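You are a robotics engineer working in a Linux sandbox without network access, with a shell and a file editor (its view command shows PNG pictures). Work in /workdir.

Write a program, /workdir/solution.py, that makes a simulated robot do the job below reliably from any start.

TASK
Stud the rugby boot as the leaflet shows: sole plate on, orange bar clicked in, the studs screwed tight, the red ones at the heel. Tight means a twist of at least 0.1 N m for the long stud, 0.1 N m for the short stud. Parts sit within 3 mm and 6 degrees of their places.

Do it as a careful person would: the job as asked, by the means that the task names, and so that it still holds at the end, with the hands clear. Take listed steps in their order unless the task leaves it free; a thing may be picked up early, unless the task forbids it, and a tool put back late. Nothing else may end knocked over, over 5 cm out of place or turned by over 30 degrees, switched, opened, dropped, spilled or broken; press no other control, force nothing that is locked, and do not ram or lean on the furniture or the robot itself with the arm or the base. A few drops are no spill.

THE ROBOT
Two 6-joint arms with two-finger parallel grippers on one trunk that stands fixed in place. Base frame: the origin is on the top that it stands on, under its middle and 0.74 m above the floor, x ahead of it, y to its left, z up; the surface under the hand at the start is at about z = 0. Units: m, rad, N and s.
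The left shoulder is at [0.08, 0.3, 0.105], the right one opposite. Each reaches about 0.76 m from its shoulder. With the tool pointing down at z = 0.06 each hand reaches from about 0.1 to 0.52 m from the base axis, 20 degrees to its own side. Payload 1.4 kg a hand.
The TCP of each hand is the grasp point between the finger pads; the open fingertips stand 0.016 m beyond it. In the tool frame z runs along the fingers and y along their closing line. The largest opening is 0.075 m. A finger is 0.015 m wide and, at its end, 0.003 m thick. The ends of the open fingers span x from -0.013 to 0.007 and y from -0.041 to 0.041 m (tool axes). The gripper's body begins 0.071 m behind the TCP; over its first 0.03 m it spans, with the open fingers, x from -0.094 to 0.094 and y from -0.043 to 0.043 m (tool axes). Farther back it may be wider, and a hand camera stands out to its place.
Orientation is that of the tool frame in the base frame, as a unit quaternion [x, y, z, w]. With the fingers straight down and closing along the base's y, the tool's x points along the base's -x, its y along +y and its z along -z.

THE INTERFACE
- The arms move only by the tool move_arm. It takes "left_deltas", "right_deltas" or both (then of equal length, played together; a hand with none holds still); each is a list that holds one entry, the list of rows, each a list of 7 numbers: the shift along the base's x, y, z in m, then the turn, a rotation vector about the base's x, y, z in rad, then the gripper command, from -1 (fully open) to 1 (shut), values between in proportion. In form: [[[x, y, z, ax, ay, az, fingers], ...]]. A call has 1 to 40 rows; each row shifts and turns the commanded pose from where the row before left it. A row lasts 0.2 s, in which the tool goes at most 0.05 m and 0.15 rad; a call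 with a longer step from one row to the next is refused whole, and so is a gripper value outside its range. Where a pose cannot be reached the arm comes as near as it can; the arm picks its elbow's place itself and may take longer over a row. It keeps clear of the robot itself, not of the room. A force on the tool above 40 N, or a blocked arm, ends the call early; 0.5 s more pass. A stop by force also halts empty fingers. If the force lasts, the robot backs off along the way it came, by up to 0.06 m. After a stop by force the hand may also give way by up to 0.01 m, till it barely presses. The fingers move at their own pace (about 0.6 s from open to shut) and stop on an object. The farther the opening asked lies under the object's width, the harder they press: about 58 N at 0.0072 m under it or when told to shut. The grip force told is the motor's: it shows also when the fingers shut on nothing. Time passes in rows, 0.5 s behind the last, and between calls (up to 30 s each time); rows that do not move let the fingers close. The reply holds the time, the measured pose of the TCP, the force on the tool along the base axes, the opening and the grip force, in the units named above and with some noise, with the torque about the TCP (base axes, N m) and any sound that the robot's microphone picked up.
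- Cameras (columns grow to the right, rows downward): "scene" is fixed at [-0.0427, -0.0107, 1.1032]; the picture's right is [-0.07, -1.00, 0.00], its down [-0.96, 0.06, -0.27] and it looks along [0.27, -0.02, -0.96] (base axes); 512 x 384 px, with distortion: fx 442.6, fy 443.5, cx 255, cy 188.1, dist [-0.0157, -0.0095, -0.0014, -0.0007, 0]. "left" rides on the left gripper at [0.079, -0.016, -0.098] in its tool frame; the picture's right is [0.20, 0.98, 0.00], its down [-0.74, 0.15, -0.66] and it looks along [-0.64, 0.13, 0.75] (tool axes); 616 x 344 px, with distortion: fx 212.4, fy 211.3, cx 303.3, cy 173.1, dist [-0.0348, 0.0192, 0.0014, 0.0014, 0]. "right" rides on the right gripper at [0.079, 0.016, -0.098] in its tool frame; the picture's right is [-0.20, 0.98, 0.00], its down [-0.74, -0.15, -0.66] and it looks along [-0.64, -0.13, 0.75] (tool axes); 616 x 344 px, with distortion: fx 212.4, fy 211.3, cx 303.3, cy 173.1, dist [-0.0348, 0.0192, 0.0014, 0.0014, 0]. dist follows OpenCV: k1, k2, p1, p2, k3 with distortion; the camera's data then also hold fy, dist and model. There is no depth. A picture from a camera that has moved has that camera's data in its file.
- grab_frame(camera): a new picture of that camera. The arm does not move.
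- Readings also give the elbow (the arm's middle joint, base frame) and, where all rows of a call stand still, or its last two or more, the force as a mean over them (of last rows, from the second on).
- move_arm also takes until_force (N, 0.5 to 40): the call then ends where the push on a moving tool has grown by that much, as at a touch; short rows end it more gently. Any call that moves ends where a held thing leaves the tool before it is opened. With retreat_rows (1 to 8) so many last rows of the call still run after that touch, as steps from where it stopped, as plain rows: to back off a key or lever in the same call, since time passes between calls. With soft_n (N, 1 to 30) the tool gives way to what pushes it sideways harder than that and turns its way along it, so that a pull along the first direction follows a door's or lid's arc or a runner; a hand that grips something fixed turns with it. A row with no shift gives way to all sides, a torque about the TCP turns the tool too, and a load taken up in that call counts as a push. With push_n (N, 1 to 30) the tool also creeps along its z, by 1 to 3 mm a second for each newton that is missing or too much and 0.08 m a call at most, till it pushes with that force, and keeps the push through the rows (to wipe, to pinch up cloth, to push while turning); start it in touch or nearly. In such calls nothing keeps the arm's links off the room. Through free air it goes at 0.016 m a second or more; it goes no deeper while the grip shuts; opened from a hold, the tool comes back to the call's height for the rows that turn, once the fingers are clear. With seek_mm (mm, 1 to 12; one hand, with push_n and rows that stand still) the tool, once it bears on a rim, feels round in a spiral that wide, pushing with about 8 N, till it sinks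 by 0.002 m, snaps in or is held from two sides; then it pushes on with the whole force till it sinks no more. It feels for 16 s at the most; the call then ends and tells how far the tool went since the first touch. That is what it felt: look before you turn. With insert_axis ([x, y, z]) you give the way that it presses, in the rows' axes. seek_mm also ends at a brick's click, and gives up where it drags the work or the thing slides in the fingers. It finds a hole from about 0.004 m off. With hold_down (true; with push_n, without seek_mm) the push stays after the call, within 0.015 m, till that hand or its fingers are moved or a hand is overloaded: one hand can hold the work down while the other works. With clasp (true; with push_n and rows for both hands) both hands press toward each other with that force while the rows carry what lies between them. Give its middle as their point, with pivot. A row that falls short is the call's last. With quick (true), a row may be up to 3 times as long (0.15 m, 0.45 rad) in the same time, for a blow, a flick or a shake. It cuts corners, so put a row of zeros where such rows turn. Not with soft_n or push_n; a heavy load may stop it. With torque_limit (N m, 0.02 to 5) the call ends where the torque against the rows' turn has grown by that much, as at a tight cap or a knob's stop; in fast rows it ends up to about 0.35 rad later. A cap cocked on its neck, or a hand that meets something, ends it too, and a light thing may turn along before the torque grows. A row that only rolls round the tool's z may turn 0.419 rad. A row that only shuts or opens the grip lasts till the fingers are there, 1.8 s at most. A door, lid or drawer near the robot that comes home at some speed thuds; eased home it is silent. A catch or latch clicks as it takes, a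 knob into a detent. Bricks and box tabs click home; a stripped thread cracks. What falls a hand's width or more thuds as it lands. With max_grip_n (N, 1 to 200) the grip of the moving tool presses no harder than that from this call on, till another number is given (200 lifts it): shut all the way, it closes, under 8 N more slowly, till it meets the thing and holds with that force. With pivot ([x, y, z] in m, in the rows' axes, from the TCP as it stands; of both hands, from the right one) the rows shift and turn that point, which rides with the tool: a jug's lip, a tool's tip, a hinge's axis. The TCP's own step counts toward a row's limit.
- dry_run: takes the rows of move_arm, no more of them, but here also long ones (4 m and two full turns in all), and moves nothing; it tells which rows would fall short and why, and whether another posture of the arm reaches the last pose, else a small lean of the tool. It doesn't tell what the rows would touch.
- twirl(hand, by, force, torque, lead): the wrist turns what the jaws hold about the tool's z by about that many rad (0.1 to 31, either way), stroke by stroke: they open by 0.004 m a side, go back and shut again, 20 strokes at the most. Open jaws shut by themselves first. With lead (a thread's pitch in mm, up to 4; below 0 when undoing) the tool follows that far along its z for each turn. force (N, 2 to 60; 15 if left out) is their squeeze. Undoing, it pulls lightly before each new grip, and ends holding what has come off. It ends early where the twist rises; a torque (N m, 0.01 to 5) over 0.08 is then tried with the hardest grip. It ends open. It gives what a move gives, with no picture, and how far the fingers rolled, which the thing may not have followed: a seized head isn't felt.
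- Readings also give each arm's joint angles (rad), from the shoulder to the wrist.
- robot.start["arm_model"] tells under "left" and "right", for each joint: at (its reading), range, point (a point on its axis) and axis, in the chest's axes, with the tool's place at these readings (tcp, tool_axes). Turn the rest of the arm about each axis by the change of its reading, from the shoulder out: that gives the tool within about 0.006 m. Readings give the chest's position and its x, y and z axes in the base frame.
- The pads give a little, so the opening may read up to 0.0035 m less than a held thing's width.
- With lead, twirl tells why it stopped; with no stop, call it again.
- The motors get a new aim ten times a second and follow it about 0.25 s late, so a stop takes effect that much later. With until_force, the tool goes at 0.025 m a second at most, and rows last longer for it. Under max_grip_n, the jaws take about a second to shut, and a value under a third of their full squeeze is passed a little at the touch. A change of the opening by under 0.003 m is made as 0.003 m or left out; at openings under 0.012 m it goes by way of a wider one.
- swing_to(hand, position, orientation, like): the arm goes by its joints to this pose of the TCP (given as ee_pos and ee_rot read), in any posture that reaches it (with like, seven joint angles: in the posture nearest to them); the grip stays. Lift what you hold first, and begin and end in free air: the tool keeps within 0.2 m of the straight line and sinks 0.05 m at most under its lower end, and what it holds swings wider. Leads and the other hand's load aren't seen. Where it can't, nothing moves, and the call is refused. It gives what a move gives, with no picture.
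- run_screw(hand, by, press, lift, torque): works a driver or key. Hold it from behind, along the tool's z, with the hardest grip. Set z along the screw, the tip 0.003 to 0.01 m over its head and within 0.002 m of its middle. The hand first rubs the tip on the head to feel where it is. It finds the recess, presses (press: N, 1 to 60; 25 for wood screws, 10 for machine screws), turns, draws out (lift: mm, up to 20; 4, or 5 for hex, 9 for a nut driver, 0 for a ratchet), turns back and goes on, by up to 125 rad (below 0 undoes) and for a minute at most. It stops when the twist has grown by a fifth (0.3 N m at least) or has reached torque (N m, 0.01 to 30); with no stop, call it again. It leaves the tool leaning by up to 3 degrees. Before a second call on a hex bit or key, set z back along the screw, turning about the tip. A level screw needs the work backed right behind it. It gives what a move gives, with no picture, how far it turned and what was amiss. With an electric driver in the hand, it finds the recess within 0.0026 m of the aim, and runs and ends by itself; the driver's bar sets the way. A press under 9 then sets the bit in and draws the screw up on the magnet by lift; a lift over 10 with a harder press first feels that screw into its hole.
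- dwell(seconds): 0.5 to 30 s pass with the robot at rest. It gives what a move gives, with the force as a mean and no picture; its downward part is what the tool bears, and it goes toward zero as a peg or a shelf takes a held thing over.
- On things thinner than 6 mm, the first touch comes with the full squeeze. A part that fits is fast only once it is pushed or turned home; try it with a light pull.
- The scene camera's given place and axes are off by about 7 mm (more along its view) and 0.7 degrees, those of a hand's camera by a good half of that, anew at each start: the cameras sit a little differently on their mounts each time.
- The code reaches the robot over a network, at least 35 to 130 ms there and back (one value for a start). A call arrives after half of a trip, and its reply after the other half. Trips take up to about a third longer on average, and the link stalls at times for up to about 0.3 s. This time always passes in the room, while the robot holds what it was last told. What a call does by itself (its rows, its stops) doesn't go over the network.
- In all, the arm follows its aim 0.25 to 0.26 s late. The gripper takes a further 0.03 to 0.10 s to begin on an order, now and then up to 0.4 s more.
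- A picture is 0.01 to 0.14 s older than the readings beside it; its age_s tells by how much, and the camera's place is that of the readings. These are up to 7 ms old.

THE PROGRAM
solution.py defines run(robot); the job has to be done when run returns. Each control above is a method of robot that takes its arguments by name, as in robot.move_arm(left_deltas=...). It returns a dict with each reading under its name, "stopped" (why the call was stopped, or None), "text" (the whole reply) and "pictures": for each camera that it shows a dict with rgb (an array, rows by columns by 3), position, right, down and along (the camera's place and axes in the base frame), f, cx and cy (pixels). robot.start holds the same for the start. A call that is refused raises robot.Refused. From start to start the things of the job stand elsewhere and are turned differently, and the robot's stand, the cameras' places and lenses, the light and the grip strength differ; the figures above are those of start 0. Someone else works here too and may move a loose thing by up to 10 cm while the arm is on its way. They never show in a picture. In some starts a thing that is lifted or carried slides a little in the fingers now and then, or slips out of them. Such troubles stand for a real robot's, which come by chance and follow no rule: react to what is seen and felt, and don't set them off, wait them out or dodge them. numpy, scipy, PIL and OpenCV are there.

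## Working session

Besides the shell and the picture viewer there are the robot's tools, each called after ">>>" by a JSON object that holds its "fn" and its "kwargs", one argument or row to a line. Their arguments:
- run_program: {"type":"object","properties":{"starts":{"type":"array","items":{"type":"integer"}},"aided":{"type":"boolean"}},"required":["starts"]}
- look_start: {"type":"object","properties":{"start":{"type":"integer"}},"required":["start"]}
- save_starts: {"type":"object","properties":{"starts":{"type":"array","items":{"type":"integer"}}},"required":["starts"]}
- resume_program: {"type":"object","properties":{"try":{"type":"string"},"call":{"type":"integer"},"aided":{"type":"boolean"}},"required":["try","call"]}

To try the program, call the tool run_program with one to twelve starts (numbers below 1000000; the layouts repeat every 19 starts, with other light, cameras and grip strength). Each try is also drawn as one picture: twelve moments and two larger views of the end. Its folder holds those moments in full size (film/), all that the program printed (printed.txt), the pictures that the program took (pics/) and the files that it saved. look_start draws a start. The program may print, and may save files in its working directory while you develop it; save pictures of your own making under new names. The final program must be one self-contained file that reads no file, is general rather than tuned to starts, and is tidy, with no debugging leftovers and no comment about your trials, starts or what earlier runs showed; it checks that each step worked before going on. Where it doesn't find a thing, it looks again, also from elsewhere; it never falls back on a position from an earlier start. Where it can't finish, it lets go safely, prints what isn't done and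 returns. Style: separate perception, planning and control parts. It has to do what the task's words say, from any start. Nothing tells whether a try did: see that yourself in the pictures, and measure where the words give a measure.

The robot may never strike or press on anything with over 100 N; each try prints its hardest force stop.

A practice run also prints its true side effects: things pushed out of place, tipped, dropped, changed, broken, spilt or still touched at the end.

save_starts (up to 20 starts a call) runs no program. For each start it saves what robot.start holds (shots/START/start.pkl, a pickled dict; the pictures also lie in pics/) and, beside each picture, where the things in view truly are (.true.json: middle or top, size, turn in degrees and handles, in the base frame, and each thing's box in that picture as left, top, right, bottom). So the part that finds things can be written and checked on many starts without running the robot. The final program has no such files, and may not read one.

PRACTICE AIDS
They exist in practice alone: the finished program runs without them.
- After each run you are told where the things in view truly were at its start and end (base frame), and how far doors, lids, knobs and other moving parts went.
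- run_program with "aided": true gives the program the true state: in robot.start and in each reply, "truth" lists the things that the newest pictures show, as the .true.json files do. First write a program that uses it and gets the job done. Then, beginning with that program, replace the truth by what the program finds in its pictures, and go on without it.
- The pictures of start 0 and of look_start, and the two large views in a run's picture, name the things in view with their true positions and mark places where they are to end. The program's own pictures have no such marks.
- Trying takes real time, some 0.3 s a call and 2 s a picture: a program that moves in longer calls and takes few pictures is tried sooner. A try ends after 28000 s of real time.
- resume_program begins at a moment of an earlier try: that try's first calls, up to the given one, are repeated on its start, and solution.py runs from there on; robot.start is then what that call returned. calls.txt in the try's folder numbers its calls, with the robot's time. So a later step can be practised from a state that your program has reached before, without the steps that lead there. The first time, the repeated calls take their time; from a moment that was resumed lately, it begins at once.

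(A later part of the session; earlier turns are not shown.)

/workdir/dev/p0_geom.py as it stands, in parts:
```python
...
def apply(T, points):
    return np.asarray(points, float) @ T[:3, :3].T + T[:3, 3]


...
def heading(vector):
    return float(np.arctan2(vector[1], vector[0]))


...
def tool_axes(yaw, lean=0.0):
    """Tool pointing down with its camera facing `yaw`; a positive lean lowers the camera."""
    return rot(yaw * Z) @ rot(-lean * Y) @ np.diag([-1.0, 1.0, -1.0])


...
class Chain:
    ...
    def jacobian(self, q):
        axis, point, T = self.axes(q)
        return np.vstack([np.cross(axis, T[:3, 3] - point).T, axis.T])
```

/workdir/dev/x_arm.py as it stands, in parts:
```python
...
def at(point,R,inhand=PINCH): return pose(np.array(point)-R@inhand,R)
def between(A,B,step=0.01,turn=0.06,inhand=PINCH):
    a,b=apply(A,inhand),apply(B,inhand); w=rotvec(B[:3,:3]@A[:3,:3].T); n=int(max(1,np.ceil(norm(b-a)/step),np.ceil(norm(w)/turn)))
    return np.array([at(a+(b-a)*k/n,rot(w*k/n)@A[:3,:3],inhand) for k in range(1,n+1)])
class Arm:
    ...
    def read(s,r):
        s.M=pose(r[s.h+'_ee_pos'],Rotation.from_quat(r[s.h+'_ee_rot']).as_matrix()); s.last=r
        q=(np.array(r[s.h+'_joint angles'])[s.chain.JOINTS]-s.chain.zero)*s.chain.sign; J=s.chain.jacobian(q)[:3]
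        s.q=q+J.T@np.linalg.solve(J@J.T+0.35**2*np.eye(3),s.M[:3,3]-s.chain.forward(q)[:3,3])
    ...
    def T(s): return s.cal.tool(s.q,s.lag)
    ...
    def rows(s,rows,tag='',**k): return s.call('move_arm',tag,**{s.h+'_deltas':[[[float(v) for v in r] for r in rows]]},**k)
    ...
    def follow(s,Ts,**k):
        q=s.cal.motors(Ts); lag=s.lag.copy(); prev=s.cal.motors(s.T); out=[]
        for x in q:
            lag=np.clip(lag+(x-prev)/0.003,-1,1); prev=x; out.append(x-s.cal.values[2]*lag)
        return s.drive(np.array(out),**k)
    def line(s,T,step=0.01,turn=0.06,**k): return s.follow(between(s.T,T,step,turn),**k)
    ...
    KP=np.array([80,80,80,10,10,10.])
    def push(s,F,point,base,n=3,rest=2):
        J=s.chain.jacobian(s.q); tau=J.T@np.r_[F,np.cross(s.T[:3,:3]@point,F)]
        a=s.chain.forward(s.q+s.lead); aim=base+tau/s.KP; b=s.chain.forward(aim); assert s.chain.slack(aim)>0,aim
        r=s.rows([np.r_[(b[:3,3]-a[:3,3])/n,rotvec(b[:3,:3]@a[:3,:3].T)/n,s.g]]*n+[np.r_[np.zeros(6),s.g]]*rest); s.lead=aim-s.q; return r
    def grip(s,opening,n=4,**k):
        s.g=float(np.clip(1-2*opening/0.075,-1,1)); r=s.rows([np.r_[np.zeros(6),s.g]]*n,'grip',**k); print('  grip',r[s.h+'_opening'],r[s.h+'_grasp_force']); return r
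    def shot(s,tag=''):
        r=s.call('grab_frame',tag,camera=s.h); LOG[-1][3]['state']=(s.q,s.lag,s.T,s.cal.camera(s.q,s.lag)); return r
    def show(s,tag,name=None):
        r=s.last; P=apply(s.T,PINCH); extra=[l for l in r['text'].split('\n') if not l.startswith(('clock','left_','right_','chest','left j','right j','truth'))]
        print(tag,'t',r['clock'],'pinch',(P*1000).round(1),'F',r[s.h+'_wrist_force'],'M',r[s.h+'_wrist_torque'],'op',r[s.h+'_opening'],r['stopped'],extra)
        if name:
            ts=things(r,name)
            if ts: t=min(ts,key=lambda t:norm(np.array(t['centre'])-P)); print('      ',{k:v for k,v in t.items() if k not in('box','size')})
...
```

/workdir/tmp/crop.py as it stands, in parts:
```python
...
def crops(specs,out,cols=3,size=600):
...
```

>>> {"fn": "resume_program", "kwargs": {
  "try": "015_start0",
  "call": 67,
  "aided": true
}}

```text
start 0: the program ran to its end; ended at 144 s after 17 calls; force stops 0; side effects: boot stud2 is still touched; picture: runs/016_start0/film.png
truly, at the start (base frame, m): sole plate middle [0.509, 0.336, 0.015], turned -9.0 degrees; torsion bar middle [0.256, 0.108, 0.007], turned 61.0 degrees; long stud middle [0.43, -0.173, 0.009], turned 2.0 degrees; long stud middle [0.293, -0.332, 0.022], turned -90.0 degrees; short stud middle [0.152, -0.091, 0.009], turned -133.0 degrees; short stud middle [0.154, -0.168, 0.009], turned -71.0 degrees; short stud middle [0.428, -0.287, 0.009], turned 61.0 degrees; short stud middle [0.482, -0.372, 0.009], turned -43.0 degrees; stud holder middle [0.32, -0.28, 0.008], turned -90.0 degrees; sole plate rest middle [0.51, 0.34, 0.006], turned -9.0 degrees; leaflet middle [0.616, -0.069, 0.133], turned -104.0 degrees
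truly, at the end (base frame, m): sole plate middle [0.367, 0.0, 0.14], turned -90.0 degrees; torsion bar middle [0.369, 0.037, 0.145], turned 90.0 degrees; long stud middle [0.43, -0.173, 0.009], turned 2.0 degrees; long stud middle [0.348, 0.105, 0.155], turned -35.0 degrees; short stud middle [0.152, -0.091, 0.009], turned -133.0 degrees; short stud middle [0.154, -0.168, 0.009], turned -71.0 degrees; short stud middle [0.428, -0.287, 0.009], turned 61.0 degrees; short stud middle [0.482, -0.372, 0.009], turned -43.0 degrees; sole plate rest middle [0.51, 0.34, 0.006], turned -9.0 degrees; leaflet middle [0.616, -0.069, 0.133], turned -104.0 degrees; stud holder middle [0.319, -0.28, 0.008], turned -90.0 degrees
  travel [ 4.3  7.  -0.2  3.1 -1.5 -1.5]
  travel [ 2.  -1.  -2.8  5.4 -1.6 -4.9]
  reach [ 2.6  7.  -0.   3.4 -0.9  1.9] [-1.2  0.6 -1.8]
  reach [ -9.  -14.6   3.4  -5.    7.4   0.8] [ 1.1 -1.1  2.4]
at stud t 126.2 pinch [ 294.1 -333.1   29.4] F [4.4, 1.6, 2.2] M [-0.05, 0.14, -0.03] op 0.0381 None []
       {'name': 'long stud', 'centre': [0.293, -0.332, 0.022], 'yaw': -90.0, 'tilt': 0, 'foot_top_z': [0.008, 0.036]}
  grip 0.0156 57.9
gripped t 127.9 pinch [ 294.5 -332.7   29.3] F [3.3, 0.1, 3.1] M [0.0, 0.16, 0.05] op 0.0156 None []
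       {'name': 'long stud', 'centre': [0.293, -0.332, 0.022], 'yaw': -90.0, 'tilt': 0, 'foot_top_z': [0.008, 0.036]}
inhand [0.0075 0.     0.0208]
  reach [ 0.1 -0.3  5.1 -5.6 -2.5 -1.1] [-0.  -0.4 -1.2]
lifted t 129.6 pinch [ 293.  -332.4   73.8] F [-0.9, -1.9, -3.9] M [0.02, -0.12, 0.1] op 0.0156 None []
       {'name': 'long stud', 'centre': [0.291, -0.331, 0.067], 'yaw': -90.0, 'tilt': 1, 'foot_top_z': [0.052, 0.081]}
  travel [  2.4   5.6 -20.9  18.7  -1.6   5.2]
over t 137.4 pinch [349.7 104.5 199.9] F [-5.1, -8.7, -6.1] M [0.06, -0.03, 0.1] op 0.0156 None []
       {'name': 'long stud', 'centre': [0.348, 0.105, 0.193], 'yaw': -35.0, 'tilt': 1, 'foot_top_z': [0.179, 0.207]}
hole [0.3483 0.1044 0.143 ] [0.3487 0.103  0.1856]
  reach [-1.1  8.6 -2.6  0.2 -0.7  5.5] [ 1.3  0.3 -3.2]
  reach [-0.8  6.9 -0.4 -1.7 -2.7 -1.5] [ 1.2  0.3 -3. ]
  reach [-1.   3.3  4.4 -2.7  2.7 -2.3] [ 0.3  0.3 -2.7]
  reach [-0.6  3.4 -2.4  6.3 -1.8  0.3] [-0.1 -0.9 -1.4]
near t 141.9 pinch [349.2 105.  165.9] F [-0.3, 0.0, -4.7] M [0.1, -0.01, -0.03] op 0.0159 None []
       {'name': 'long stud', 'centre': [0.349, 0.106, 0.158], 'yaw': -35.0, 'tilt': 5, 'foot_top_z': [0.143, 0.172]}
[0.3481 0.1035 0.1516]
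down t 143.8 pinch [348.7 103.9 162.5] F [7.2, 7.7, 5.6] M [-0.2, 0.1, 0.1] op 0.0156 None []
       {'name': 'long stud', 'centre': [0.348, 0.105, 0.155], 'yaw': -35.0, 'tilt': 0, 'foot_top_z': [0.141, 0.169]}
[0.3478 0.1025 0.1482]
```

```bash
cd /workdir; tail -2 runs/016_start0/calls.txt; cat tmp/crop.py; python - <<'E'
import sys,glob; sys.path.insert(0,'tmp')
from crop import crops
crops([(f,300,135,70) for f in sorted(glob.glob('runs/016_start0/pics/*right.png'))],'tmp/a.png',2,600)
E
cat > dev/x3.py <<'E'
def work(robot,L,R,obs):
    R.g=1; R.shot(); J=R.chain.jacobian(R.q); R.lead=(J.T@np.r_[0,0,-5,0,0,0])/R.KP
    inhand=np.array([0.0075,0,0.0208]); H=apply(R.T,inhand)-0.003*Z
    for k in range(4):
        for y in (0.7,0.45):
            r=R.follow(between(at(H,R.T[:3,:3],inhand),at(H,tool_axes(y,0.6),inhand),0.01,0.06,inhand),torque_limit=0.4); R.show('turned','long stud')
            if r['stopped']: break
        R.grip(0.03);R.show('open','long stud')
        if r['stopped']: break
        R.follow(between(R.T,at(H+0.002*Z,tool_axes(1.4,0.6),inhand),0.01,0.12,inhand)); R.line(at(H+0.002*Z,tool_axes(1.4,0.6),inhand)); R.show('back','long stud')
        R.grip(0); R.show('shut','long stud')
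    R.shot(); R.show('end','long stud')
E
./mkx dev/x3.py
```

```text
83 143.8 s move_arm
84 143.8 s grab_frame
import cv2,numpy as np,sys
def crops(specs,out,cols=3,size=600):
    ims=[]
    for f,x,y,r in specs:
        I=cv2.imread(f) if isinstance(f,str) else f
        s=size/(2*r)
        M=np.array([[s,0,size/2-s*x],[0,s,size/2-s*y]])
        ims.append(cv2.warpAffine(I,M,(size,size),flags=cv2.INTER_CUBIC))
    while len(ims)%cols: ims.append(ims[0]*0)
    cv2.imwrite(out,np.vstack([np.hstack(ims[i:i+cols]) for i in range(0,len(ims),cols)]))
```

View /workdir/tmp/a.png

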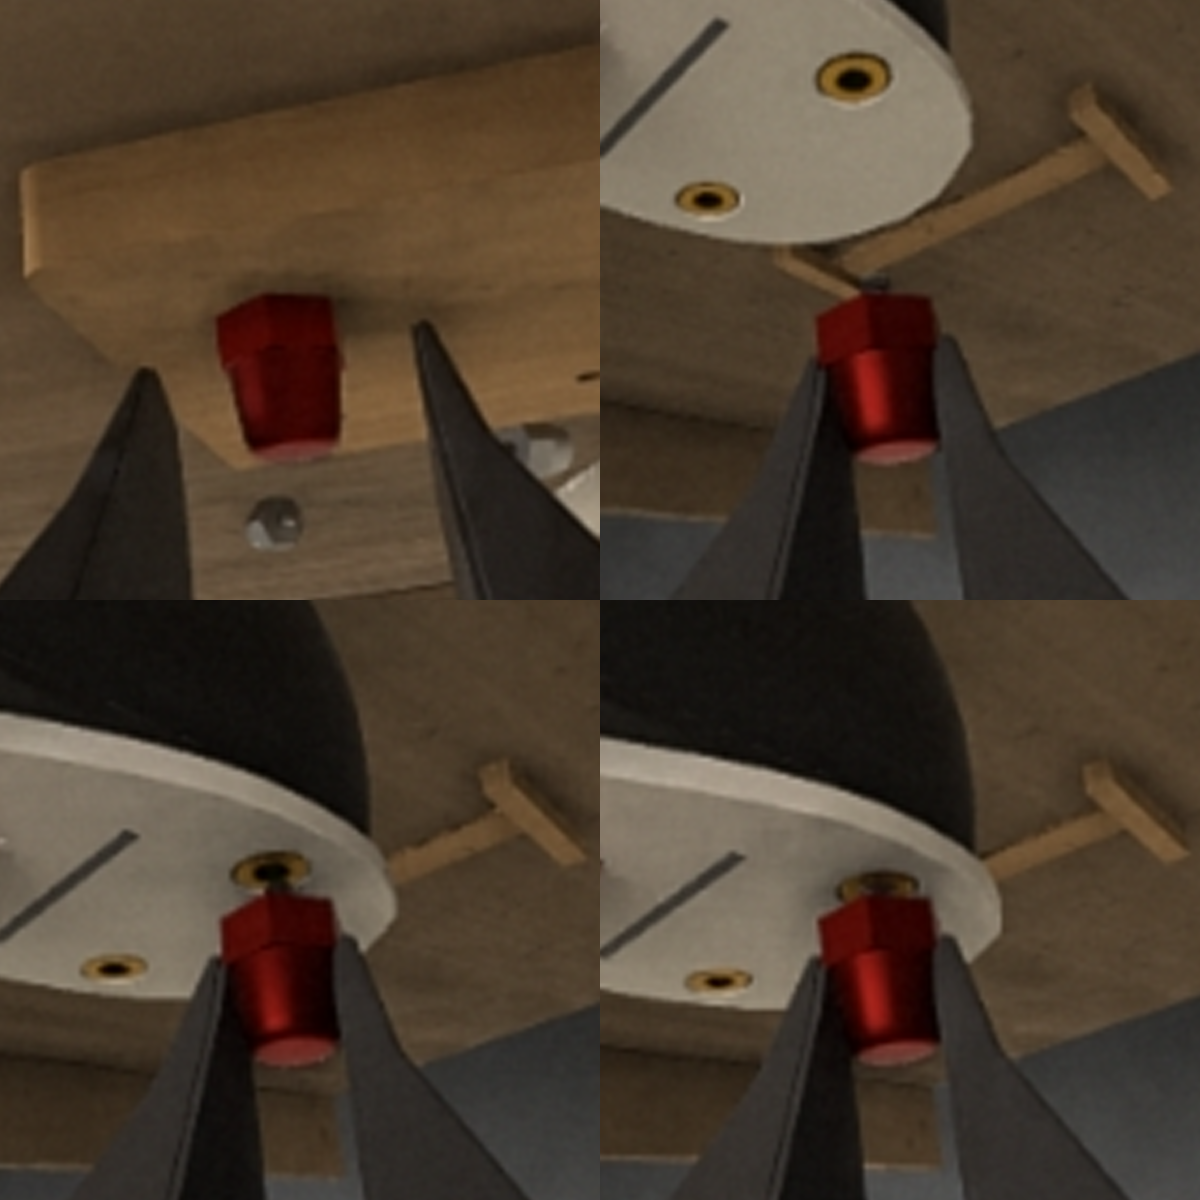

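>>> {"fn": "resume_program", "kwargs": {
  "try": "016_start0",
  "call": 83,
  "aided": true
}}

```text
start 0: the program ran to its end; ended at 189 s after 26 calls; force stops 0; side effects: boot stud2 is still touched; picture: runs/017_start0/film.png
truly, at the start (base frame, m): sole plate middle [0.509, 0.336, 0.015], turned -9.0 degrees; torsion bar middle [0.256, 0.108, 0.007], turned 61.0 degrees; long stud middle [0.43, -0.173, 0.009], turned 2.0 degrees; long stud middle [0.293, -0.332, 0.022], turned -90.0 degrees; short stud middle [0.152, -0.091, 0.009], turned -133.0 degrees; short stud middle [0.154, -0.168, 0.009], turned -71.0 degrees; short stud middle [0.428, -0.287, 0.009], turned 61.0 degrees; short stud middle [0.482, -0.372, 0.009], turned -43.0 degrees; stud holder middle [0.32, -0.28, 0.008], turned -90.0 degrees; sole plate rest middle [0.51, 0.34, 0.006], turned -9.0 degrees; leaflet middle [0.616, -0.069, 0.133], turned -104.0 degrees
truly, at the end (base frame, m): sole plate middle [0.367, 0.0, 0.14], turned -90.0 degrees; torsion bar middle [0.369, 0.037, 0.145], turned 90.0 degrees; long stud middle [0.43, -0.173, 0.009], turned 2.0 degrees; long stud middle [0.349, 0.105, 0.154], turned 112.0 degrees; short stud middle [0.152, -0.091, 0.009], turned -133.0 degrees; short stud middle [0.154, -0.168, 0.009], turned -71.0 degrees; short stud middle [0.428, -0.287, 0.009], turned 61.0 degrees; short stud middle [0.482, -0.372, 0.009], turned -43.0 degrees; sole plate rest middle [0.51, 0.34, 0.006], turned -9.0 degrees; leaflet middle [0.616, -0.069, 0.133], turned -104.0 degrees; stud holder middle [0.319, -0.28, 0.008], turned -90.0 degrees
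 -129.0, 'tilt': 0, 'foot_top_z': [0.14, 0.168]}
turned t 169.0 pinch [348.1 103.3 158.8] F [-3.9, -8.6, -0.2] M [-0.12, -0.04, 0.12] op 0.0156 None []
       {'name': 'long stud', 'centre': [0.348, 0.105, 0.154], 'yaw': -169.0, 'tilt': 0, 'foot_top_z': [0.14, 0.168]}
turned t 170.8 pinch [347.6 103.6 158.8] F [-4.5, -11.2, -0.7] M [0.14, -0.18, 0.07] op 0.0156 None []
       {'name': 'long stud', 'centre': [0.349, 0.105, 0.154], 'yaw': 176.0, 'tilt': 0, 'foot_top_z': [0.14, 0.168]}
  grip 0.0297 0.0
open t 172.4 pinch [346.4 105.5 159.7] F [-2.3, -5.6, -3.5] M [-0.05, -0.01, 0.08] op 0.0297 None []
       {'name': 'long stud', 'centre': [0.348, 0.105, 0.154], 'yaw': 176.0, 'tilt': 0, 'foot_top_z': [0.14, 0.168]}
back t 175.7 pinch [345.7 105.3 159.6] F [4.5, 4.9, 4.2] M [-0.05, 0.12, -0.04] op 0.0297 None []
       {'name': 'long stud', 'centre': [0.348, 0.105, 0.154], 'yaw': 176.0, 'tilt': 0, 'foot_top_z': [0.14, 0.168]}
  grip 0.0159 57.7
shut t 177.2 pinch [347.8 105.1 159.6] F [5.2, 7.5, 5.6] M [-0.19, -0.06, -0.04] op 0.0159 None []
       {'name': 'long stud', 'centre': [0.349, 0.105, 0.154], 'yaw': 172.0, 'tilt': 0, 'foot_top_z': [0.14, 0.168]}
turned t 180.4 pinch [349.  103.9 159.3] F [-2.3, -5.6, -0.6] M [-0.12, -0.04, 0.14] op 0.0156 None []
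       {'name': 'long stud', 'centre': [0.349, 0.105, 0.154], 'yaw': 131.0, 'tilt': 0, 'foot_top_z': [0.14, 0.168]}
turned t 182.2 pinch [348.9 104.1 159.1] F [-4.0, -11.2, -1.3] M [-0.1, -0.08, 0.08] op 0.0156 None []
       {'name': 'long stud', 'centre': [0.349, 0.105, 0.154], 'yaw': 116.0, 'tilt': 0, 'foot_top_z': [0.14, 0.168]}
  grip 0.0297 0.0
open t 184.2 pinch [349.4 103.6 159.4] F [0.7, 1.6, 1.7] M [-0.03, 0.0, 0.02] op 0.0297 None []
       {'name': 'long stud', 'centre': [0.348, 0.105, 0.154], 'yaw': 116.0, 'tilt': 0, 'foot_top_z': [0.14, 0.168]}
back t 187.6 pinch [344.7 105.  159.4] F [3.0, 5.6, 4.4] M [-0.1, 0.05, -0.09] op 0.0297 None []
       {'name': 'long stud', 'centre': [0.348, 0.105, 0.154], 'yaw': 116.0, 'tilt': 0, 'foot_top_z': [0.14, 0.168]}
  grip 0.0159 57.8
shut t 189.2 pinch [347.4 104.3 159.4] F [3.1, 5.0, 3.5] M [-0.12, -0.12, -0.06] op 0.0159 None []
       {'name': 'long stud', 'centre': [0.349, 0.105, 0.154], 'yaw': 112.0, 'tilt': 0, 'foot_top_z': [0.14, 0.168]}
end t 189.2 pinch [347.4 104.3 159.4] F [3.1, 5.0, 3.5] M [-0.12, -0.12, -0.06] op 0.0159 None []
       {'name': 'long stud', 'centre': [0.349, 0.105, 0.154], 'yaw': 112.0, 'tilt': 0, 'foot_top_z': [0.14, 0.168]}
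```

```bash
cd /workdir; cut -c1-150 runs/017_start0/printed.txt | sed "s/'name': 'long stud',//" | paste - - | head -60
```

```text
turned t 145.6 pinch [349.6 104.2 163.5] F [-4.9, -12.3, -11.3] M [0.08, 0.08, 0.06] op 0.0156 None []	       { 'centre': [0.348, 0.105, 0.155], 'yaw': -50.0, 'tilt': 0, 'foot_top_z': [0.141, 0.169]}
turned t 147.4 pinch [349.4 104.5 163.5] F [-5.1, -13.1, -12.1] M [0.24, -0.06, 0.13] op 0.0156 None []	       { 'centre': [0.349, 0.105, 0.155], 'yaw': -64.0, 'tilt': 0, 'foot_top_z': [0.141, 0.169]}
  grip 0.0297 0.1	open t 148.9 pinch [352.5 116.5 177.1] F [1.0, -1.2, -1.9] M [-0.07, 0.1, 0.08] op 0.0297 None []
       { 'centre': [0.348, 0.105, 0.155], 'yaw': -64.0, 'tilt': 0, 'foot_top_z': [0.141, 0.169]}	back t 152.5 pinch [345.7 104.6 158.5] F [4.9, 6.8, 4.7] M [-0.03, 0.14, -0.02] op 0.0297 None []
       { 'centre': [0.348, 0.105, 0.155], 'yaw': -64.0, 'tilt': 0, 'foot_top_z': [0.141, 0.169]}	  grip 0.0159 57.7
shut t 154.0 pinch [348.4 104.4 158.7] F [7.0, 6.6, 4.5] M [-0.1, 0.07, -0.01] op 0.0159 None []	       { 'centre': [0.349, 0.105, 0.155], 'yaw': -69.0, 'tilt': 0, 'foot_top_z': [0.141, 0.169]}
turned t 157.2 pinch [348.6 104.1 158.2] F [-5.3, -10.4, -1.3] M [0.15, -0.16, 0.14] op 0.0156 None []	       { 'centre': [0.349, 0.105, 0.154], 'yaw': -110.0, 'tilt': 0, 'foot_top_z': [0.14, 0.168]}
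turned t 159.0 pinch [348.4 104.  158.4] F [-1.9, -8.5, -0.6] M [-0.1, 0.08, 0.12] op 0.0156 None []	       { 'centre': [0.348, 0.105, 0.154], 'yaw': -124.0, 'tilt': 0, 'foot_top_z': [0.14, 0.168]}
  grip 0.0297 0.1	open t 160.8 pinch [349.3 103.7 158.5] F [0.2, 0.9, 0.4] M [-0.04, -0.04, 0.0] op 0.0297 None []
       { 'centre': [0.348, 0.105, 0.154], 'yaw': -124.0, 'tilt': 0, 'foot_top_z': [0.14, 0.168]}	back t 164.3 pinch [344.1 104.8 158.8] F [3.7, 4.3, 3.3] M [-0.06, 0.12, -0.03] op 0.0297 None []
       { 'centre': [0.348, 0.105, 0.154], 'yaw': -124.0, 'tilt': 0, 'foot_top_z': [0.14, 0.168]}	  grip 0.0156 58.3
shut t 165.9 pinch [347.3 104.1 159. ] F [1.3, 2.7, 1.9] M [-0.07, 0.01, -0.02] op 0.0156 None []	       { 'centre': [0.348, 0.105, 0.154], 'yaw': -129.0, 'tilt': 0, 'foot_top_z': [0.14, 0.168]}
turned t 169.0 pinch [348.1 103.3 158.8] F [-3.9, -8.6, -0.2] M [-0.12, -0.04, 0.12] op 0.0156 None []	       { 'centre': [0.348, 0.105, 0.154], 'yaw': -169.0, 'tilt': 0, 'foot_top_z': [0.14, 0.168]}
turned t 170.8 pinch [347.6 103.6 158.8] F [-4.5, -11.2, -0.7] M [0.14, -0.18, 0.07] op 0.0156 None []	       { 'centre': [0.349, 0.105, 0.154], 'yaw': 176.0, 'tilt': 0, 'foot_top_z': [0.14, 0.168]}
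  grip 0.0297 0.0	open t 172.4 pinch [346.4 105.5 159.7] F [-2.3, -5.6, -3.5] M [-0.05, -0.01, 0.08] op 0.0297 None []
       { 'centre': [0.348, 0.105, 0.154], 'yaw': 176.0, 'tilt': 0, 'foot_top_z': [0.14, 0.168]}	back t 175.7 pinch [345.7 105.3 159.6] F [4.5, 4.9, 4.2] M [-0.05, 0.12, -0.04] op 0.0297 None []
       { 'centre': [0.348, 0.105, 0.154], 'yaw': 176.0, 'tilt': 0, 'foot_top_z': [0.14, 0.168]}	  grip 0.0159 57.7
shut t 177.2 pinch [347.8 105.1 159.6] F [5.2, 7.5, 5.6] M [-0.19, -0.06, -0.04] op 0.0159 None []	       { 'centre': [0.349, 0.105, 0.154], 'yaw': 172.0, 'tilt': 0, 'foot_top_z': [0.14, 0.168]}
turned t 180.4 pinch [349.  103.9 159.3] F [-2.3, -5.6, -0.6] M [-0.12, -0.04, 0.14] op 0.0156 None []	       { 'centre': [0.349, 0.105, 0.154], 'yaw': 131.0, 'tilt': 0, 'foot_top_z': [0.14, 0.168]}
turned t 182.2 pinch [348.9 104.1 159.1] F [-4.0, -11.2, -1.3] M [-0.1, -0.08, 0.08] op 0.0156 None []	       { 'centre': [0.349, 0.105, 0.154], 'yaw': 116.0, 'tilt': 0, 'foot_top_z': [0.14, 0.168]}
  grip 0.0297 0.0	open t 184.2 pinch [349.4 103.6 159.4] F [0.7, 1.6, 1.7] M [-0.03, 0.0, 0.02] op 0.0297 None []
       { 'centre': [0.348, 0.105, 0.154], 'yaw': 116.0, 'tilt': 0, 'foot_top_z': [0.14, 0.168]}	back t 187.6 pinch [344.7 105.  159.4] F [3.0, 5.6, 4.4] M [-0.1, 0.05, -0.09] op 0.0297 None []
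       { 'centre': [0.348, 0.105, 0.154], 'yaw': 116.0, 'tilt': 0, 'foot_top_z': [0.14, 0.168]}	  grip 0.0159 57.8
shut t 189.2 pinch [347.4 104.3 159.4] F [3.1, 5.0, 3.5] M [-0.12, -0.12, -0.06] op 0.0159 None []	       { 'centre': [0.349, 0.105, 0.154], 'yaw': 112.0, 'tilt': 0, 'foot_top_z': [0.14, 0.168]}
end t 189.2 pinch [347.4 104.3 159.4] F [3.1, 5.0, 3.5] M [-0.12, -0.12, -0.06] op 0.0159 None []	       { 'centre': [0.349, 0.105, 0.154], 'yaw': 112.0, 'tilt': 0, 'foot_top_z': [0.14, 0.168]}
```

```bash
cd /workdir; tail -2 runs/017_start0/calls.txt; cat > dev/x3.py <<'E'
def work(robot,L,R,obs):
    R.g=1; R.shot(); t0=time.time()
    inhand=np.array([0.0075,0,0.0208]); H=np.array([0.348,0.1025,0.1445])
    R.grip(0.03); R.line(at(H,tool_axes(1.45,0.6),inhand));R.line(at(H,tool_axes(1.45,0.6),inhand))
    for k in range(45):
        R.g=1; R.rows([[0]*6+[1]]*1)
        r=R.follow(between(at(H,R.T[:3,:3],inhand),at(H,tool_axes(1.45-np.pi/3,0.6),inhand),0.01,0.06,inhand),torque_limit=0.3); R.show('turned','long stud')
        if r['stopped']: break
        H[2]=max(0.1425,H[2]-0.00012)
        R.g=0.3; R.rows([[0]*6+[R.g]]*1)
        R.follow(between(R.T,at(H,tool_axes(1.45,0.6),inhand),0.01,0.12,inhand))
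    R.shot(); R.show('end','long stud'); print(time.time()-t0)
E
./mkx dev/x3.py
```

```text
108 189.2 s move_arm
109 189.2 s grab_frame
```

>>> {"fn": "resume_program", "kwargs": {
  "try": "017_start0",
  "call": 108,
  "aided": true
}}

```text
start 0: the program ran to its end; ended at 524 s after 135 calls; force stops 0; side effects: boot stud2 is still touched; picture: runs/018_start0/film.png
truly, at the start (base frame, m): sole plate middle [0.509, 0.336, 0.015], turned -9.0 degrees; torsion bar middle [0.256, 0.108, 0.007], turned 61.0 degrees; long stud middle [0.43, -0.173, 0.009], turned 2.0 degrees; long stud middle [0.293, -0.332, 0.022], turned -90.0 degrees; short stud middle [0.152, -0.091, 0.009], turned -133.0 degrees; short stud middle [0.154, -0.168, 0.009], turned -71.0 degrees; short stud middle [0.428, -0.287, 0.009], turned 61.0 degrees; short stud middle [0.482, -0.372, 0.009], turned -43.0 degrees; stud holder middle [0.32, -0.28, 0.008], turned -90.0 degrees; sole plate rest middle [0.51, 0.34, 0.006], turned -9.0 degrees; leaflet middle [0.616, -0.069, 0.133], turned -104.0 degrees
truly, at the end (base frame, m): sole plate middle [0.367, 0.0, 0.14], turned -90.0 degrees; torsion bar middle [0.369, 0.037, 0.145], turned 90.0 degrees; long stud middle [0.43, -0.173, 0.009], turned 2.0 degrees; long stud middle [0.348, 0.105, 0.15], turned -49.0 degrees; short stud middle [0.152, -0.091, 0.009], turned -133.0 degrees; short stud middle [0.154, -0.168, 0.009], turned -71.0 degrees; short stud middle [0.428, -0.287, 0.009], turned 61.0 degrees; short stud middle [0.482, -0.372, 0.009], turned -43.0 degrees; sole plate rest middle [0.51, 0.34, 0.006], turned -9.0 degrees; leaflet middle [0.616, -0.069, 0.133], turned -104.0 degrees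; stud holder middle [0.319, -0.28, 0.008], turned -90.0 degrees
3] F [-5.4, -11.5, -3.6] M [0.13, -0.12, 0.13] op 0.0156 None []
       {'name': 'long stud', 'centre': [0.349, 0.105, 0.151], 'yaw': -7.0, 'tilt': 0, 'foot_top_z': [0.137, 0.165]}
turned t 462.6 pinch [348.7 102.4 156.8] F [-4.5, -9.9, -0.6] M [-0.13, 0.01, 0.11] op 0.0156 None []
       {'name': 'long stud', 'centre': [0.349, 0.105, 0.151], 'yaw': -65.0, 'tilt': 0, 'foot_top_z': [0.137, 0.165]}
turned t 472.7 pinch [349. 103. 157.] F [-5.7, -10.6, 0.5] M [-0.03, 0.02, 0.11] op 0.0156 None []
       {'name': 'long stud', 'centre': [0.349, 0.105, 0.15], 'yaw': -126.0, 'tilt': 0, 'foot_top_z': [0.136, 0.164]}
turned t 482.8 pinch [349.2 103.5 155.8] F [-4.4, -10.0, -4.4] M [-0.13, 0.09, 0.13] op 0.0156 None []
       {'name': 'long stud', 'centre': [0.348, 0.105, 0.15], 'yaw': 174.0, 'tilt': 0, 'foot_top_z': [0.136, 0.164]}
turned t 493.2 pinch [349.1 102.7 157.6] F [-3.5, -9.6, -0.4] M [-0.15, -0.01, 0.11] op 0.0156 None []
       {'name': 'long stud', 'centre': [0.349, 0.105, 0.15], 'yaw': 115.0, 'tilt': 0, 'foot_top_z': [0.136, 0.164]}
turned t 503.5 pinch [349.7 103.5 156.3] F [-4.7, -10.1, -2.3] M [-0.07, 0.05, 0.13] op 0.0156 None []
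       {'name': 'long stud', 'centre': [0.348, 0.105, 0.15], 'yaw': 54.0, 'tilt': 0, 'foot_top_z': [0.136, 0.164]}
turned t 513.5 pinch [347.9 102.8 157.2] F [-5.0, -10.4, -0.7] M [-0.07, 0.04, 0.12] op 0.0156 None []
       {'name': 'long stud', 'centre': [0.348, 0.105, 0.15], 'yaw': -5.0, 'tilt': 0, 'foot_top_z': [0.136, 0.164]}
  stopped  stopped in row 14 (right hand): the torque grew by the amount asked; the commanded pose is now the measured one
turned t 523.7 pinch [350.4 103.6 157.9] F [0.5, 2.4, 1.9] M [-0.12, 0.02, -0.22] op 0.0159 stopped in row 14 (right hand): the torque grew by the amount asked; the commanded pose is now the measured one ['stopped in row 14 (right hand): the torque grew by the amount asked; the commanded pose is now the measured one']
       {'name': 'long stud', 'centre': [0.348, 0.105, 0.15], 'yaw': -49.0, 'tilt': 0, 'foot_top_z': [0.136, 0.164]}
end t 523.7 pinch [350.4 103.6 157.9] F [0.5, 2.4, 1.9] M [-0.12, 0.02, -0.22] op 0.0159 stopped in row 14 (right hand): the torque grew by the amount asked; the commanded pose is now the measured one ['stopped in row 14 (right hand): the torque grew by the amount asked; the commanded pose is now the measured one']
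       {'name': 'long stud', 'centre': [0.348, 0.105, 0.15], 'yaw': -49.0, 'tilt': 0, 'foot_top_z': [0.136, 0.164]}
500.7214574813843
```

```bash
cd /workdir; cut -c1-150 runs/018_start0/printed.txt | sed "s/'name': 'long stud',//" | grep -v grip| paste - - | head -60; tail -3 runs/018_start0/calls.txt
```

```text
turned t 199.6 pinch [348.5 103.4 159.9] F [-4.5, -10.1, -0.5] M [-0.04, 0.05, 0.11] op 0.0156 None []	       { 'centre': [0.348, 0.105, 0.154], 'yaw': 53.0, 'tilt': 0, 'foot_top_z': [0.14, 0.168]}
turned t 209.7 pinch [349.3 103.5 159.6] F [-5.2, -10.1, -0.5] M [-0.1, 0.06, 0.14] op 0.0156 None []	       { 'centre': [0.348, 0.105, 0.154], 'yaw': -6.0, 'tilt': 0, 'foot_top_z': [0.14, 0.168]}
turned t 221.4 pinch [348.  103.  157.4] F [-4.1, -10.6, -0.4] M [0.08, -0.03, 0.11] op 0.0156 None []	       { 'centre': [0.349, 0.105, 0.154], 'yaw': -67.0, 'tilt': 0, 'foot_top_z': [0.14, 0.168]}
turned t 231.6 pinch [349.5 103.2 160.5] F [-4.9, -10.8, 0.4] M [0.0, -0.01, 0.12] op 0.0156 None []	       { 'centre': [0.349, 0.105, 0.154], 'yaw': -127.0, 'tilt': 0, 'foot_top_z': [0.14, 0.168]}
turned t 241.8 pinch [349.9 102.9 155.6] F [-5.8, -9.7, -0.2] M [-0.04, -0.08, 0.16] op 0.0156 None []	       { 'centre': [0.349, 0.105, 0.153], 'yaw': 174.0, 'tilt': 0, 'foot_top_z': [0.139, 0.167]}
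turned t 251.4 pinch [348.6 102.6 159.3] F [-4.1, -9.4, -0.4] M [-0.16, 0.01, 0.09] op 0.0156 None []	       { 'centre': [0.349, 0.105, 0.153], 'yaw': 114.0, 'tilt': 0, 'foot_top_z': [0.139, 0.167]}
turned t 261.1 pinch [349.3 103.3 157.9] F [-4.8, -9.3, -0.9] M [-0.11, 0.05, 0.11] op 0.0156 None []	       { 'centre': [0.348, 0.105, 0.153], 'yaw': 54.0, 'tilt': 0, 'foot_top_z': [0.139, 0.167]}
turned t 272.4 pinch [348.3 103.1 157.4] F [-4.4, -10.6, -5.7] M [0.0, 0.04, 0.1] op 0.0156 None []	       { 'centre': [0.349, 0.105, 0.153], 'yaw': -7.0, 'tilt': 0, 'foot_top_z': [0.139, 0.167]}
turned t 282.4 pinch [349.  103.3 157.8] F [-4.8, -11.2, -1.4] M [-0.08, 0.06, 0.14] op 0.0156 None []	       { 'centre': [0.348, 0.105, 0.153], 'yaw': -67.0, 'tilt': 0, 'foot_top_z': [0.139, 0.167]}
turned t 292.1 pinch [349.3 103.6 157.5] F [-2.9, -7.2, 0.3] M [-0.05, 0.11, 0.1] op 0.0156 None []	       { 'centre': [0.348, 0.105, 0.153], 'yaw': -126.0, 'tilt': 0, 'foot_top_z': [0.139, 0.167]}
turned t 301.4 pinch [348.3 102.7 157.4] F [-5.6, -10.2, 0.4] M [0.06, -0.08, 0.12] op 0.0156 None []	       { 'centre': [0.349, 0.105, 0.153], 'yaw': 174.0, 'tilt': 0, 'foot_top_z': [0.139, 0.167]}
turned t 311.5 pinch [348.9 102.9 157.3] F [-3.6, -8.7, -0.3] M [0.04, -0.11, 0.11] op 0.0156 None []	       { 'centre': [0.349, 0.105, 0.153], 'yaw': 113.0, 'tilt': 0, 'foot_top_z': [0.139, 0.167]}
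turned t 321.6 pinch [349.1 103.6 157.4] F [-3.9, -7.9, -2.6] M [-0.13, 0.12, 0.14] op 0.0156 None []	       { 'centre': [0.348, 0.105, 0.152], 'yaw': 54.0, 'tilt': 0, 'foot_top_z': [0.138, 0.166]}
turned t 331.4 pinch [348.3 103.  157.2] F [-4.7, -11.1, 0.3] M [0.0, -0.09, 0.13] op 0.0156 None []	       { 'centre': [0.349, 0.105, 0.152], 'yaw': -6.0, 'tilt': 0, 'foot_top_z': [0.138, 0.166]}
turned t 341.4 pinch [350.  103.8 156.3] F [-5.2, -9.7, -5.1] M [0.08, -0.03, 0.11] op 0.0156 None []	       { 'centre': [0.349, 0.105, 0.152], 'yaw': -67.0, 'tilt': 0, 'foot_top_z': [0.138, 0.166]}
turned t 351.3 pinch [348.6 103.1 156.8] F [-4.8, -10.7, 0.3] M [-0.21, 0.04, 0.09] op 0.0156 None []	       { 'centre': [0.348, 0.105, 0.152], 'yaw': -126.0, 'tilt': 0, 'foot_top_z': [0.138, 0.166]}
turned t 361.8 pinch [348.9 103.2 156.4] F [-4.9, -10.2, -0.3] M [-0.11, 0.06, 0.15] op 0.0156 None []	       { 'centre': [0.348, 0.105, 0.152], 'yaw': 174.0, 'tilt': 0, 'foot_top_z': [0.138, 0.166]}
turned t 371.5 pinch [349.2 103.1 156.6] F [-5.0, -10.0, 0.2] M [-0.1, -0.03, 0.14] op 0.0156 None []	       { 'centre': [0.349, 0.105, 0.152], 'yaw': 114.0, 'tilt': 0, 'foot_top_z': [0.138, 0.166]}
turned t 380.7 pinch [348.7 102.5 157.1] F [-5.0, -10.5, -0.2] M [-0.17, 0.02, 0.15] op 0.0156 None []	       { 'centre': [0.348, 0.105, 0.152], 'yaw': 54.0, 'tilt': 0, 'foot_top_z': [0.138, 0.166]}
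turned t 391.0 pinch [348.8 103.4 155.9] F [-4.3, -10.7, 1.0] M [-0.17, 0.1, 0.11] op 0.0156 None []	       { 'centre': [0.348, 0.105, 0.151], 'yaw': -7.0, 'tilt': 0, 'foot_top_z': [0.137, 0.165]}
turned t 401.0 pinch [349.1 103.2 156.1] F [-5.1, -8.9, -4.5] M [-0.18, 0.03, 0.14] op 0.0156 None []	       { 'centre': [0.348, 0.105, 0.151], 'yaw': -66.0, 'tilt': 0, 'foot_top_z': [0.137, 0.165]}
turned t 411.1 pinch [348.5 102.7 156.8] F [-5.4, -10.6, -0.7] M [0.03, -0.12, 0.09] op 0.0156 None []	       { 'centre': [0.349, 0.105, 0.151], 'yaw': -126.0, 'tilt': 0, 'foot_top_z': [0.137, 0.165]}
turned t 421.9 pinch [349.6 103.9 156.9] F [-4.4, -9.8, -0.7] M [0.09, 0.07, 0.12] op 0.0156 None []	       { 'centre': [0.348, 0.105, 0.151], 'yaw': 173.0, 'tilt': 0, 'foot_top_z': [0.137, 0.165]}
turned t 431.8 pinch [348.9 103.2 157.7] F [-4.9, -10.5, 0.4] M [-0.07, 0.08, 0.12] op 0.0156 None []	       { 'centre': [0.348, 0.105, 0.151], 'yaw': 114.0, 'tilt': 0, 'foot_top_z': [0.137, 0.165]}
turned t 442.2 pinch [347.9 103.  156.8] F [-5.0, -10.6, -0.8] M [-0.07, 0.12, 0.12] op 0.0156 None []	       { 'centre': [0.348, 0.105, 0.151], 'yaw': 54.0, 'tilt': 0, 'foot_top_z': [0.137, 0.165]}
turned t 452.5 pinch [350.4 103.9 156.3] F [-5.4, -11.5, -3.6] M [0.13, -0.12, 0.13] op 0.0156 None []	       { 'centre': [0.349, 0.105, 0.151], 'yaw': -7.0, 'tilt': 0, 'foot_top_z': [0.137, 0.165]}
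turned t 462.6 pinch [348.7 102.4 156.8] F [-4.5, -9.9, -0.6] M [-0.13, 0.01, 0.11] op 0.0156 None []	       { 'centre': [0.349, 0.105, 0.151], 'yaw': -65.0, 'tilt': 0, 'foot_top_z': [0.137, 0.165]}
turned t 472.7 pinch [349. 103. 157.] F [-5.7, -10.6, 0.5] M [-0.03, 0.02, 0.11] op 0.0156 None []	       { 'centre': [0.349, 0.105, 0.15], 'yaw': -126.0, 'tilt': 0, 'foot_top_z': [0.136, 0.164]}
turned t 482.8 pinch [349.2 103.5 155.8] F [-4.4, -10.0, -4.4] M [-0.13, 0.09, 0.13] op 0.0156 None []	       { 'centre': [0.348, 0.105, 0.15], 'yaw': 174.0, 'tilt': 0, 'foot_top_z': [0.136, 0.164]}
turned t 493.2 pinch [349.1 102.7 157.6] F [-3.5, -9.6, -0.4] M [-0.15, -0.01, 0.11] op 0.0156 None []	       { 'centre': [0.349, 0.105, 0.15], 'yaw': 115.0, 'tilt': 0, 'foot_top_z': [0.136, 0.164]}
turned t 503.5 pinch [349.7 103.5 156.3] F [-4.7, -10.1, -2.3] M [-0.07, 0.05, 0.13] op 0.0156 None []	       { 'centre': [0.348, 0.105, 0.15], 'yaw': 54.0, 'tilt': 0, 'foot_top_z': [0.136, 0.164]}
turned t 513.5 pinch [347.9 102.8 157.2] F [-5.0, -10.4, -0.7] M [-0.07, 0.04, 0.12] op 0.0156 None []	       { 'centre': [0.348, 0.105, 0.15], 'yaw': -5.0, 'tilt': 0, 'foot_top_z': [0.136, 0.164]}
  stopped  stopped in row 14 (right hand): the torque grew by the amount asked; the commanded pose is now the measured one	turned t 523.7 pinch [350.4 103.6 157.9] F [0.5, 2.4, 1.9] M [-0.12, 0.02, -0.22] op 0.0159 stopped in row 14 (right hand): the torque grew by the amo
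       { 'centre': [0.348, 0.105, 0.15], 'yaw': -49.0, 'tilt': 0, 'foot_top_z': [0.136, 0.164]}	end t 523.7 pinch [350.4 103.6 157.9] F [0.5, 2.4, 1.9] M [-0.12, 0.02, -0.22] op 0.0159 stopped in row 14 (right hand): the torque grew by the amount
       { 'centre': [0.348, 0.105, 0.15], 'yaw': -49.0, 'tilt': 0, 'foot_top_z': [0.136, 0.164]}	500.7214574813843
241 518.0 s move_arm
242 523.7 s move_arm
243 524.0 s grab_frame
```

```bash
cd /workdir; python - <<'E'
s=open('dev/x_arm.py').read()
s=s.replace("def push(s,F,point,base,n=3,rest=2):","def push(s,F,point,base,n=3,rest=2,M=0):").replace("np.cross(s.T[:3,:3]@point,F)]","np.cross(s.T[:3,:3]@point,F)+M]")
open('dev/x_arm.py','w').write(s)
E
cat > dev/x10.py <<'E'
def work(robot,L,R,obs):
    R.g=1; R.shot(); t0=time.time(); base=R.q.copy(); y0=heading(R.T[:3,0])
    for m in list(np.arange(0.1,2.05,0.1)):
        r=R.push(0*Z,Z*0,R.q.copy(),n=1,rest=2,M=-m*Z); R.show('M %.1f yaw %.1f'%(m,np.degrees(heading(R.T[:3,0])-y0)),'long stud')
        if r['stopped'] or 'heard' in r['text']: break
    print(time.time()-t0)
E
./mkx dev/x10.py
```

```text
(no output)
```

>>> {"fn": "resume_program", "kwargs": {
  "try": "018_start0",
  "call": 242,
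  "aided": true
}}

```text
start 0: the program ran to its end; ended at 548 s after 21 calls; force stops 0; side effects: boot stud2 is still touched; picture: runs/019_start0/film.png
truly, at the start (base frame, m): sole plate middle [0.509, 0.336, 0.015], turned -9.0 degrees; torsion bar middle [0.256, 0.108, 0.007], turned 61.0 degrees; long stud middle [0.43, -0.173, 0.009], turned 2.0 degrees; long stud middle [0.293, -0.332, 0.022], turned -90.0 degrees; short stud middle [0.152, -0.091, 0.009], turned -133.0 degrees; short stud middle [0.154, -0.168, 0.009], turned -71.0 degrees; short stud middle [0.428, -0.287, 0.009], turned 61.0 degrees; short stud middle [0.482, -0.372, 0.009], turned -43.0 degrees; stud holder middle [0.32, -0.28, 0.008], turned -90.0 degrees; sole plate rest middle [0.51, 0.34, 0.006], turned -9.0 degrees; leaflet middle [0.616, -0.069, 0.133], turned -104.0 degrees
truly, at the end (base frame, m): sole plate middle [0.367, 0.0, 0.14], turned -90.0 degrees; torsion bar middle [0.369, 0.037, 0.145], turned 90.0 degrees; long stud middle [0.43, -0.173, 0.009], turned 2.0 degrees; long stud middle [0.349, 0.105, 0.15], turned -62.0 degrees; short stud middle [0.152, -0.091, 0.009], turned -133.0 degrees; short stud middle [0.154, -0.168, 0.009], turned -71.0 degrees; short stud middle [0.428, -0.287, 0.009], turned 61.0 degrees; short stud middle [0.482, -0.372, 0.009], turned -43.0 degrees; sole plate rest middle [0.51, 0.34, 0.006], turned -9.0 degrees; leaflet middle [0.616, -0.069, 0.133], turned -104.0 degrees; stud holder middle [0.319, -0.28, 0.008], turned -90.0 degrees
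, 0.164]}
M 1.0 yaw -2.4 t 535.6 pinch [350.9 102.7 157.4] F [-1.9, -1.4, 0.2] M [-0.09, -0.09, 0.49] op 0.0159 None []
       {'name': 'long stud', 'centre': [0.349, 0.105, 0.15], 'yaw': -50.0, 'tilt': 0, 'foot_top_z': [0.136, 0.164]}
M 1.1 yaw -3.8 t 536.9 pinch [350.9 102.6 157.5] F [-0.1, 3.7, 3.5] M [-0.2, -0.1, 0.4] op 0.0159 None []
       {'name': 'long stud', 'centre': [0.349, 0.105, 0.15], 'yaw': -51.0, 'tilt': 0, 'foot_top_z': [0.136, 0.164]}
M 1.2 yaw -5.3 t 538.3 pinch [351.  102.5 157.5] F [-0.2, 4.1, 1.8] M [-0.2, -0.08, 0.47] op 0.0159 None []
       {'name': 'long stud', 'centre': [0.349, 0.105, 0.15], 'yaw': -52.0, 'tilt': 0, 'foot_top_z': [0.136, 0.164]}
M 1.3 yaw -7.1 t 539.4 pinch [351.  102.3 157.6] F [0.3, 3.7, 2.4] M [-0.2, -0.09, 0.52] op 0.0159 None []
       {'name': 'long stud', 'centre': [0.349, 0.105, 0.15], 'yaw': -53.0, 'tilt': 0, 'foot_top_z': [0.136, 0.164]}
M 1.4 yaw -9.6 t 540.6 pinch [351.1 102.1 157.4] F [-1.4, 0.9, 0.0] M [-0.19, -0.1, 0.55] op 0.0159 None []
       {'name': 'long stud', 'centre': [0.349, 0.105, 0.15], 'yaw': -55.0, 'tilt': 0, 'foot_top_z': [0.136, 0.164]}
M 1.5 yaw -12.3 t 541.8 pinch [351.4 102.  157.3] F [-3.5, -1.4, 0.1] M [-0.2, -0.11, 0.59] op 0.0159 None []
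       {'name': 'long stud', 'centre': [0.349, 0.105, 0.15], 'yaw': -56.0, 'tilt': 0, 'foot_top_z': [0.136, 0.164]}
M 1.6 yaw -15.5 t 542.9 pinch [351.5 101.8 157.7] F [0.3, 4.2, 3.7] M [-0.14, -0.04, 0.62] op 0.0159 None []
       {'name': 'long stud', 'centre': [0.349, 0.105, 0.15], 'yaw': -58.0, 'tilt': 0, 'foot_top_z': [0.136, 0.164]}
M 1.7 yaw -19.5 t 544.1 pinch [351.9 101.6 157.7] F [-0.3, 2.5, 1.9] M [-0.09, -0.08, 0.65] op 0.0159 None []
       {'name': 'long stud', 'centre': [0.348, 0.105, 0.15], 'yaw': -59.0, 'tilt': 0, 'foot_top_z': [0.136, 0.164]}
M 1.8 yaw -23.5 t 545.3 pinch [352.4 101.3 157.7] F [-0.8, 5.9, 4.0] M [-0.06, -0.06, 0.62] op 0.0162 None []
       {'name': 'long stud', 'centre': [0.349, 0.105, 0.15], 'yaw': -61.0, 'tilt': 0, 'foot_top_z': [0.136, 0.164]}
M 1.9 yaw -28.2 t 546.4 pinch [352.9 101.  157.9] F [1.2, 6.4, 5.7] M [-0.04, -0.09, 0.6] op 0.0162 None []
       {'name': 'long stud', 'centre': [0.349, 0.105, 0.15], 'yaw': -61.0, 'tilt': 0, 'foot_top_z': [0.136, 0.164]}
M 2.0 yaw -33.3 t 547.6 pinch [353.3 100.6 158.2] F [-1.5, 2.8, 2.5] M [-0.17, -0.07, 0.6] op 0.0165 None []
       {'name': 'long stud', 'centre': [0.349, 0.105, 0.15], 'yaw': -62.0, 'tilt': 0, 'foot_top_z': [0.136, 0.164]}
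51.851773262023926
```

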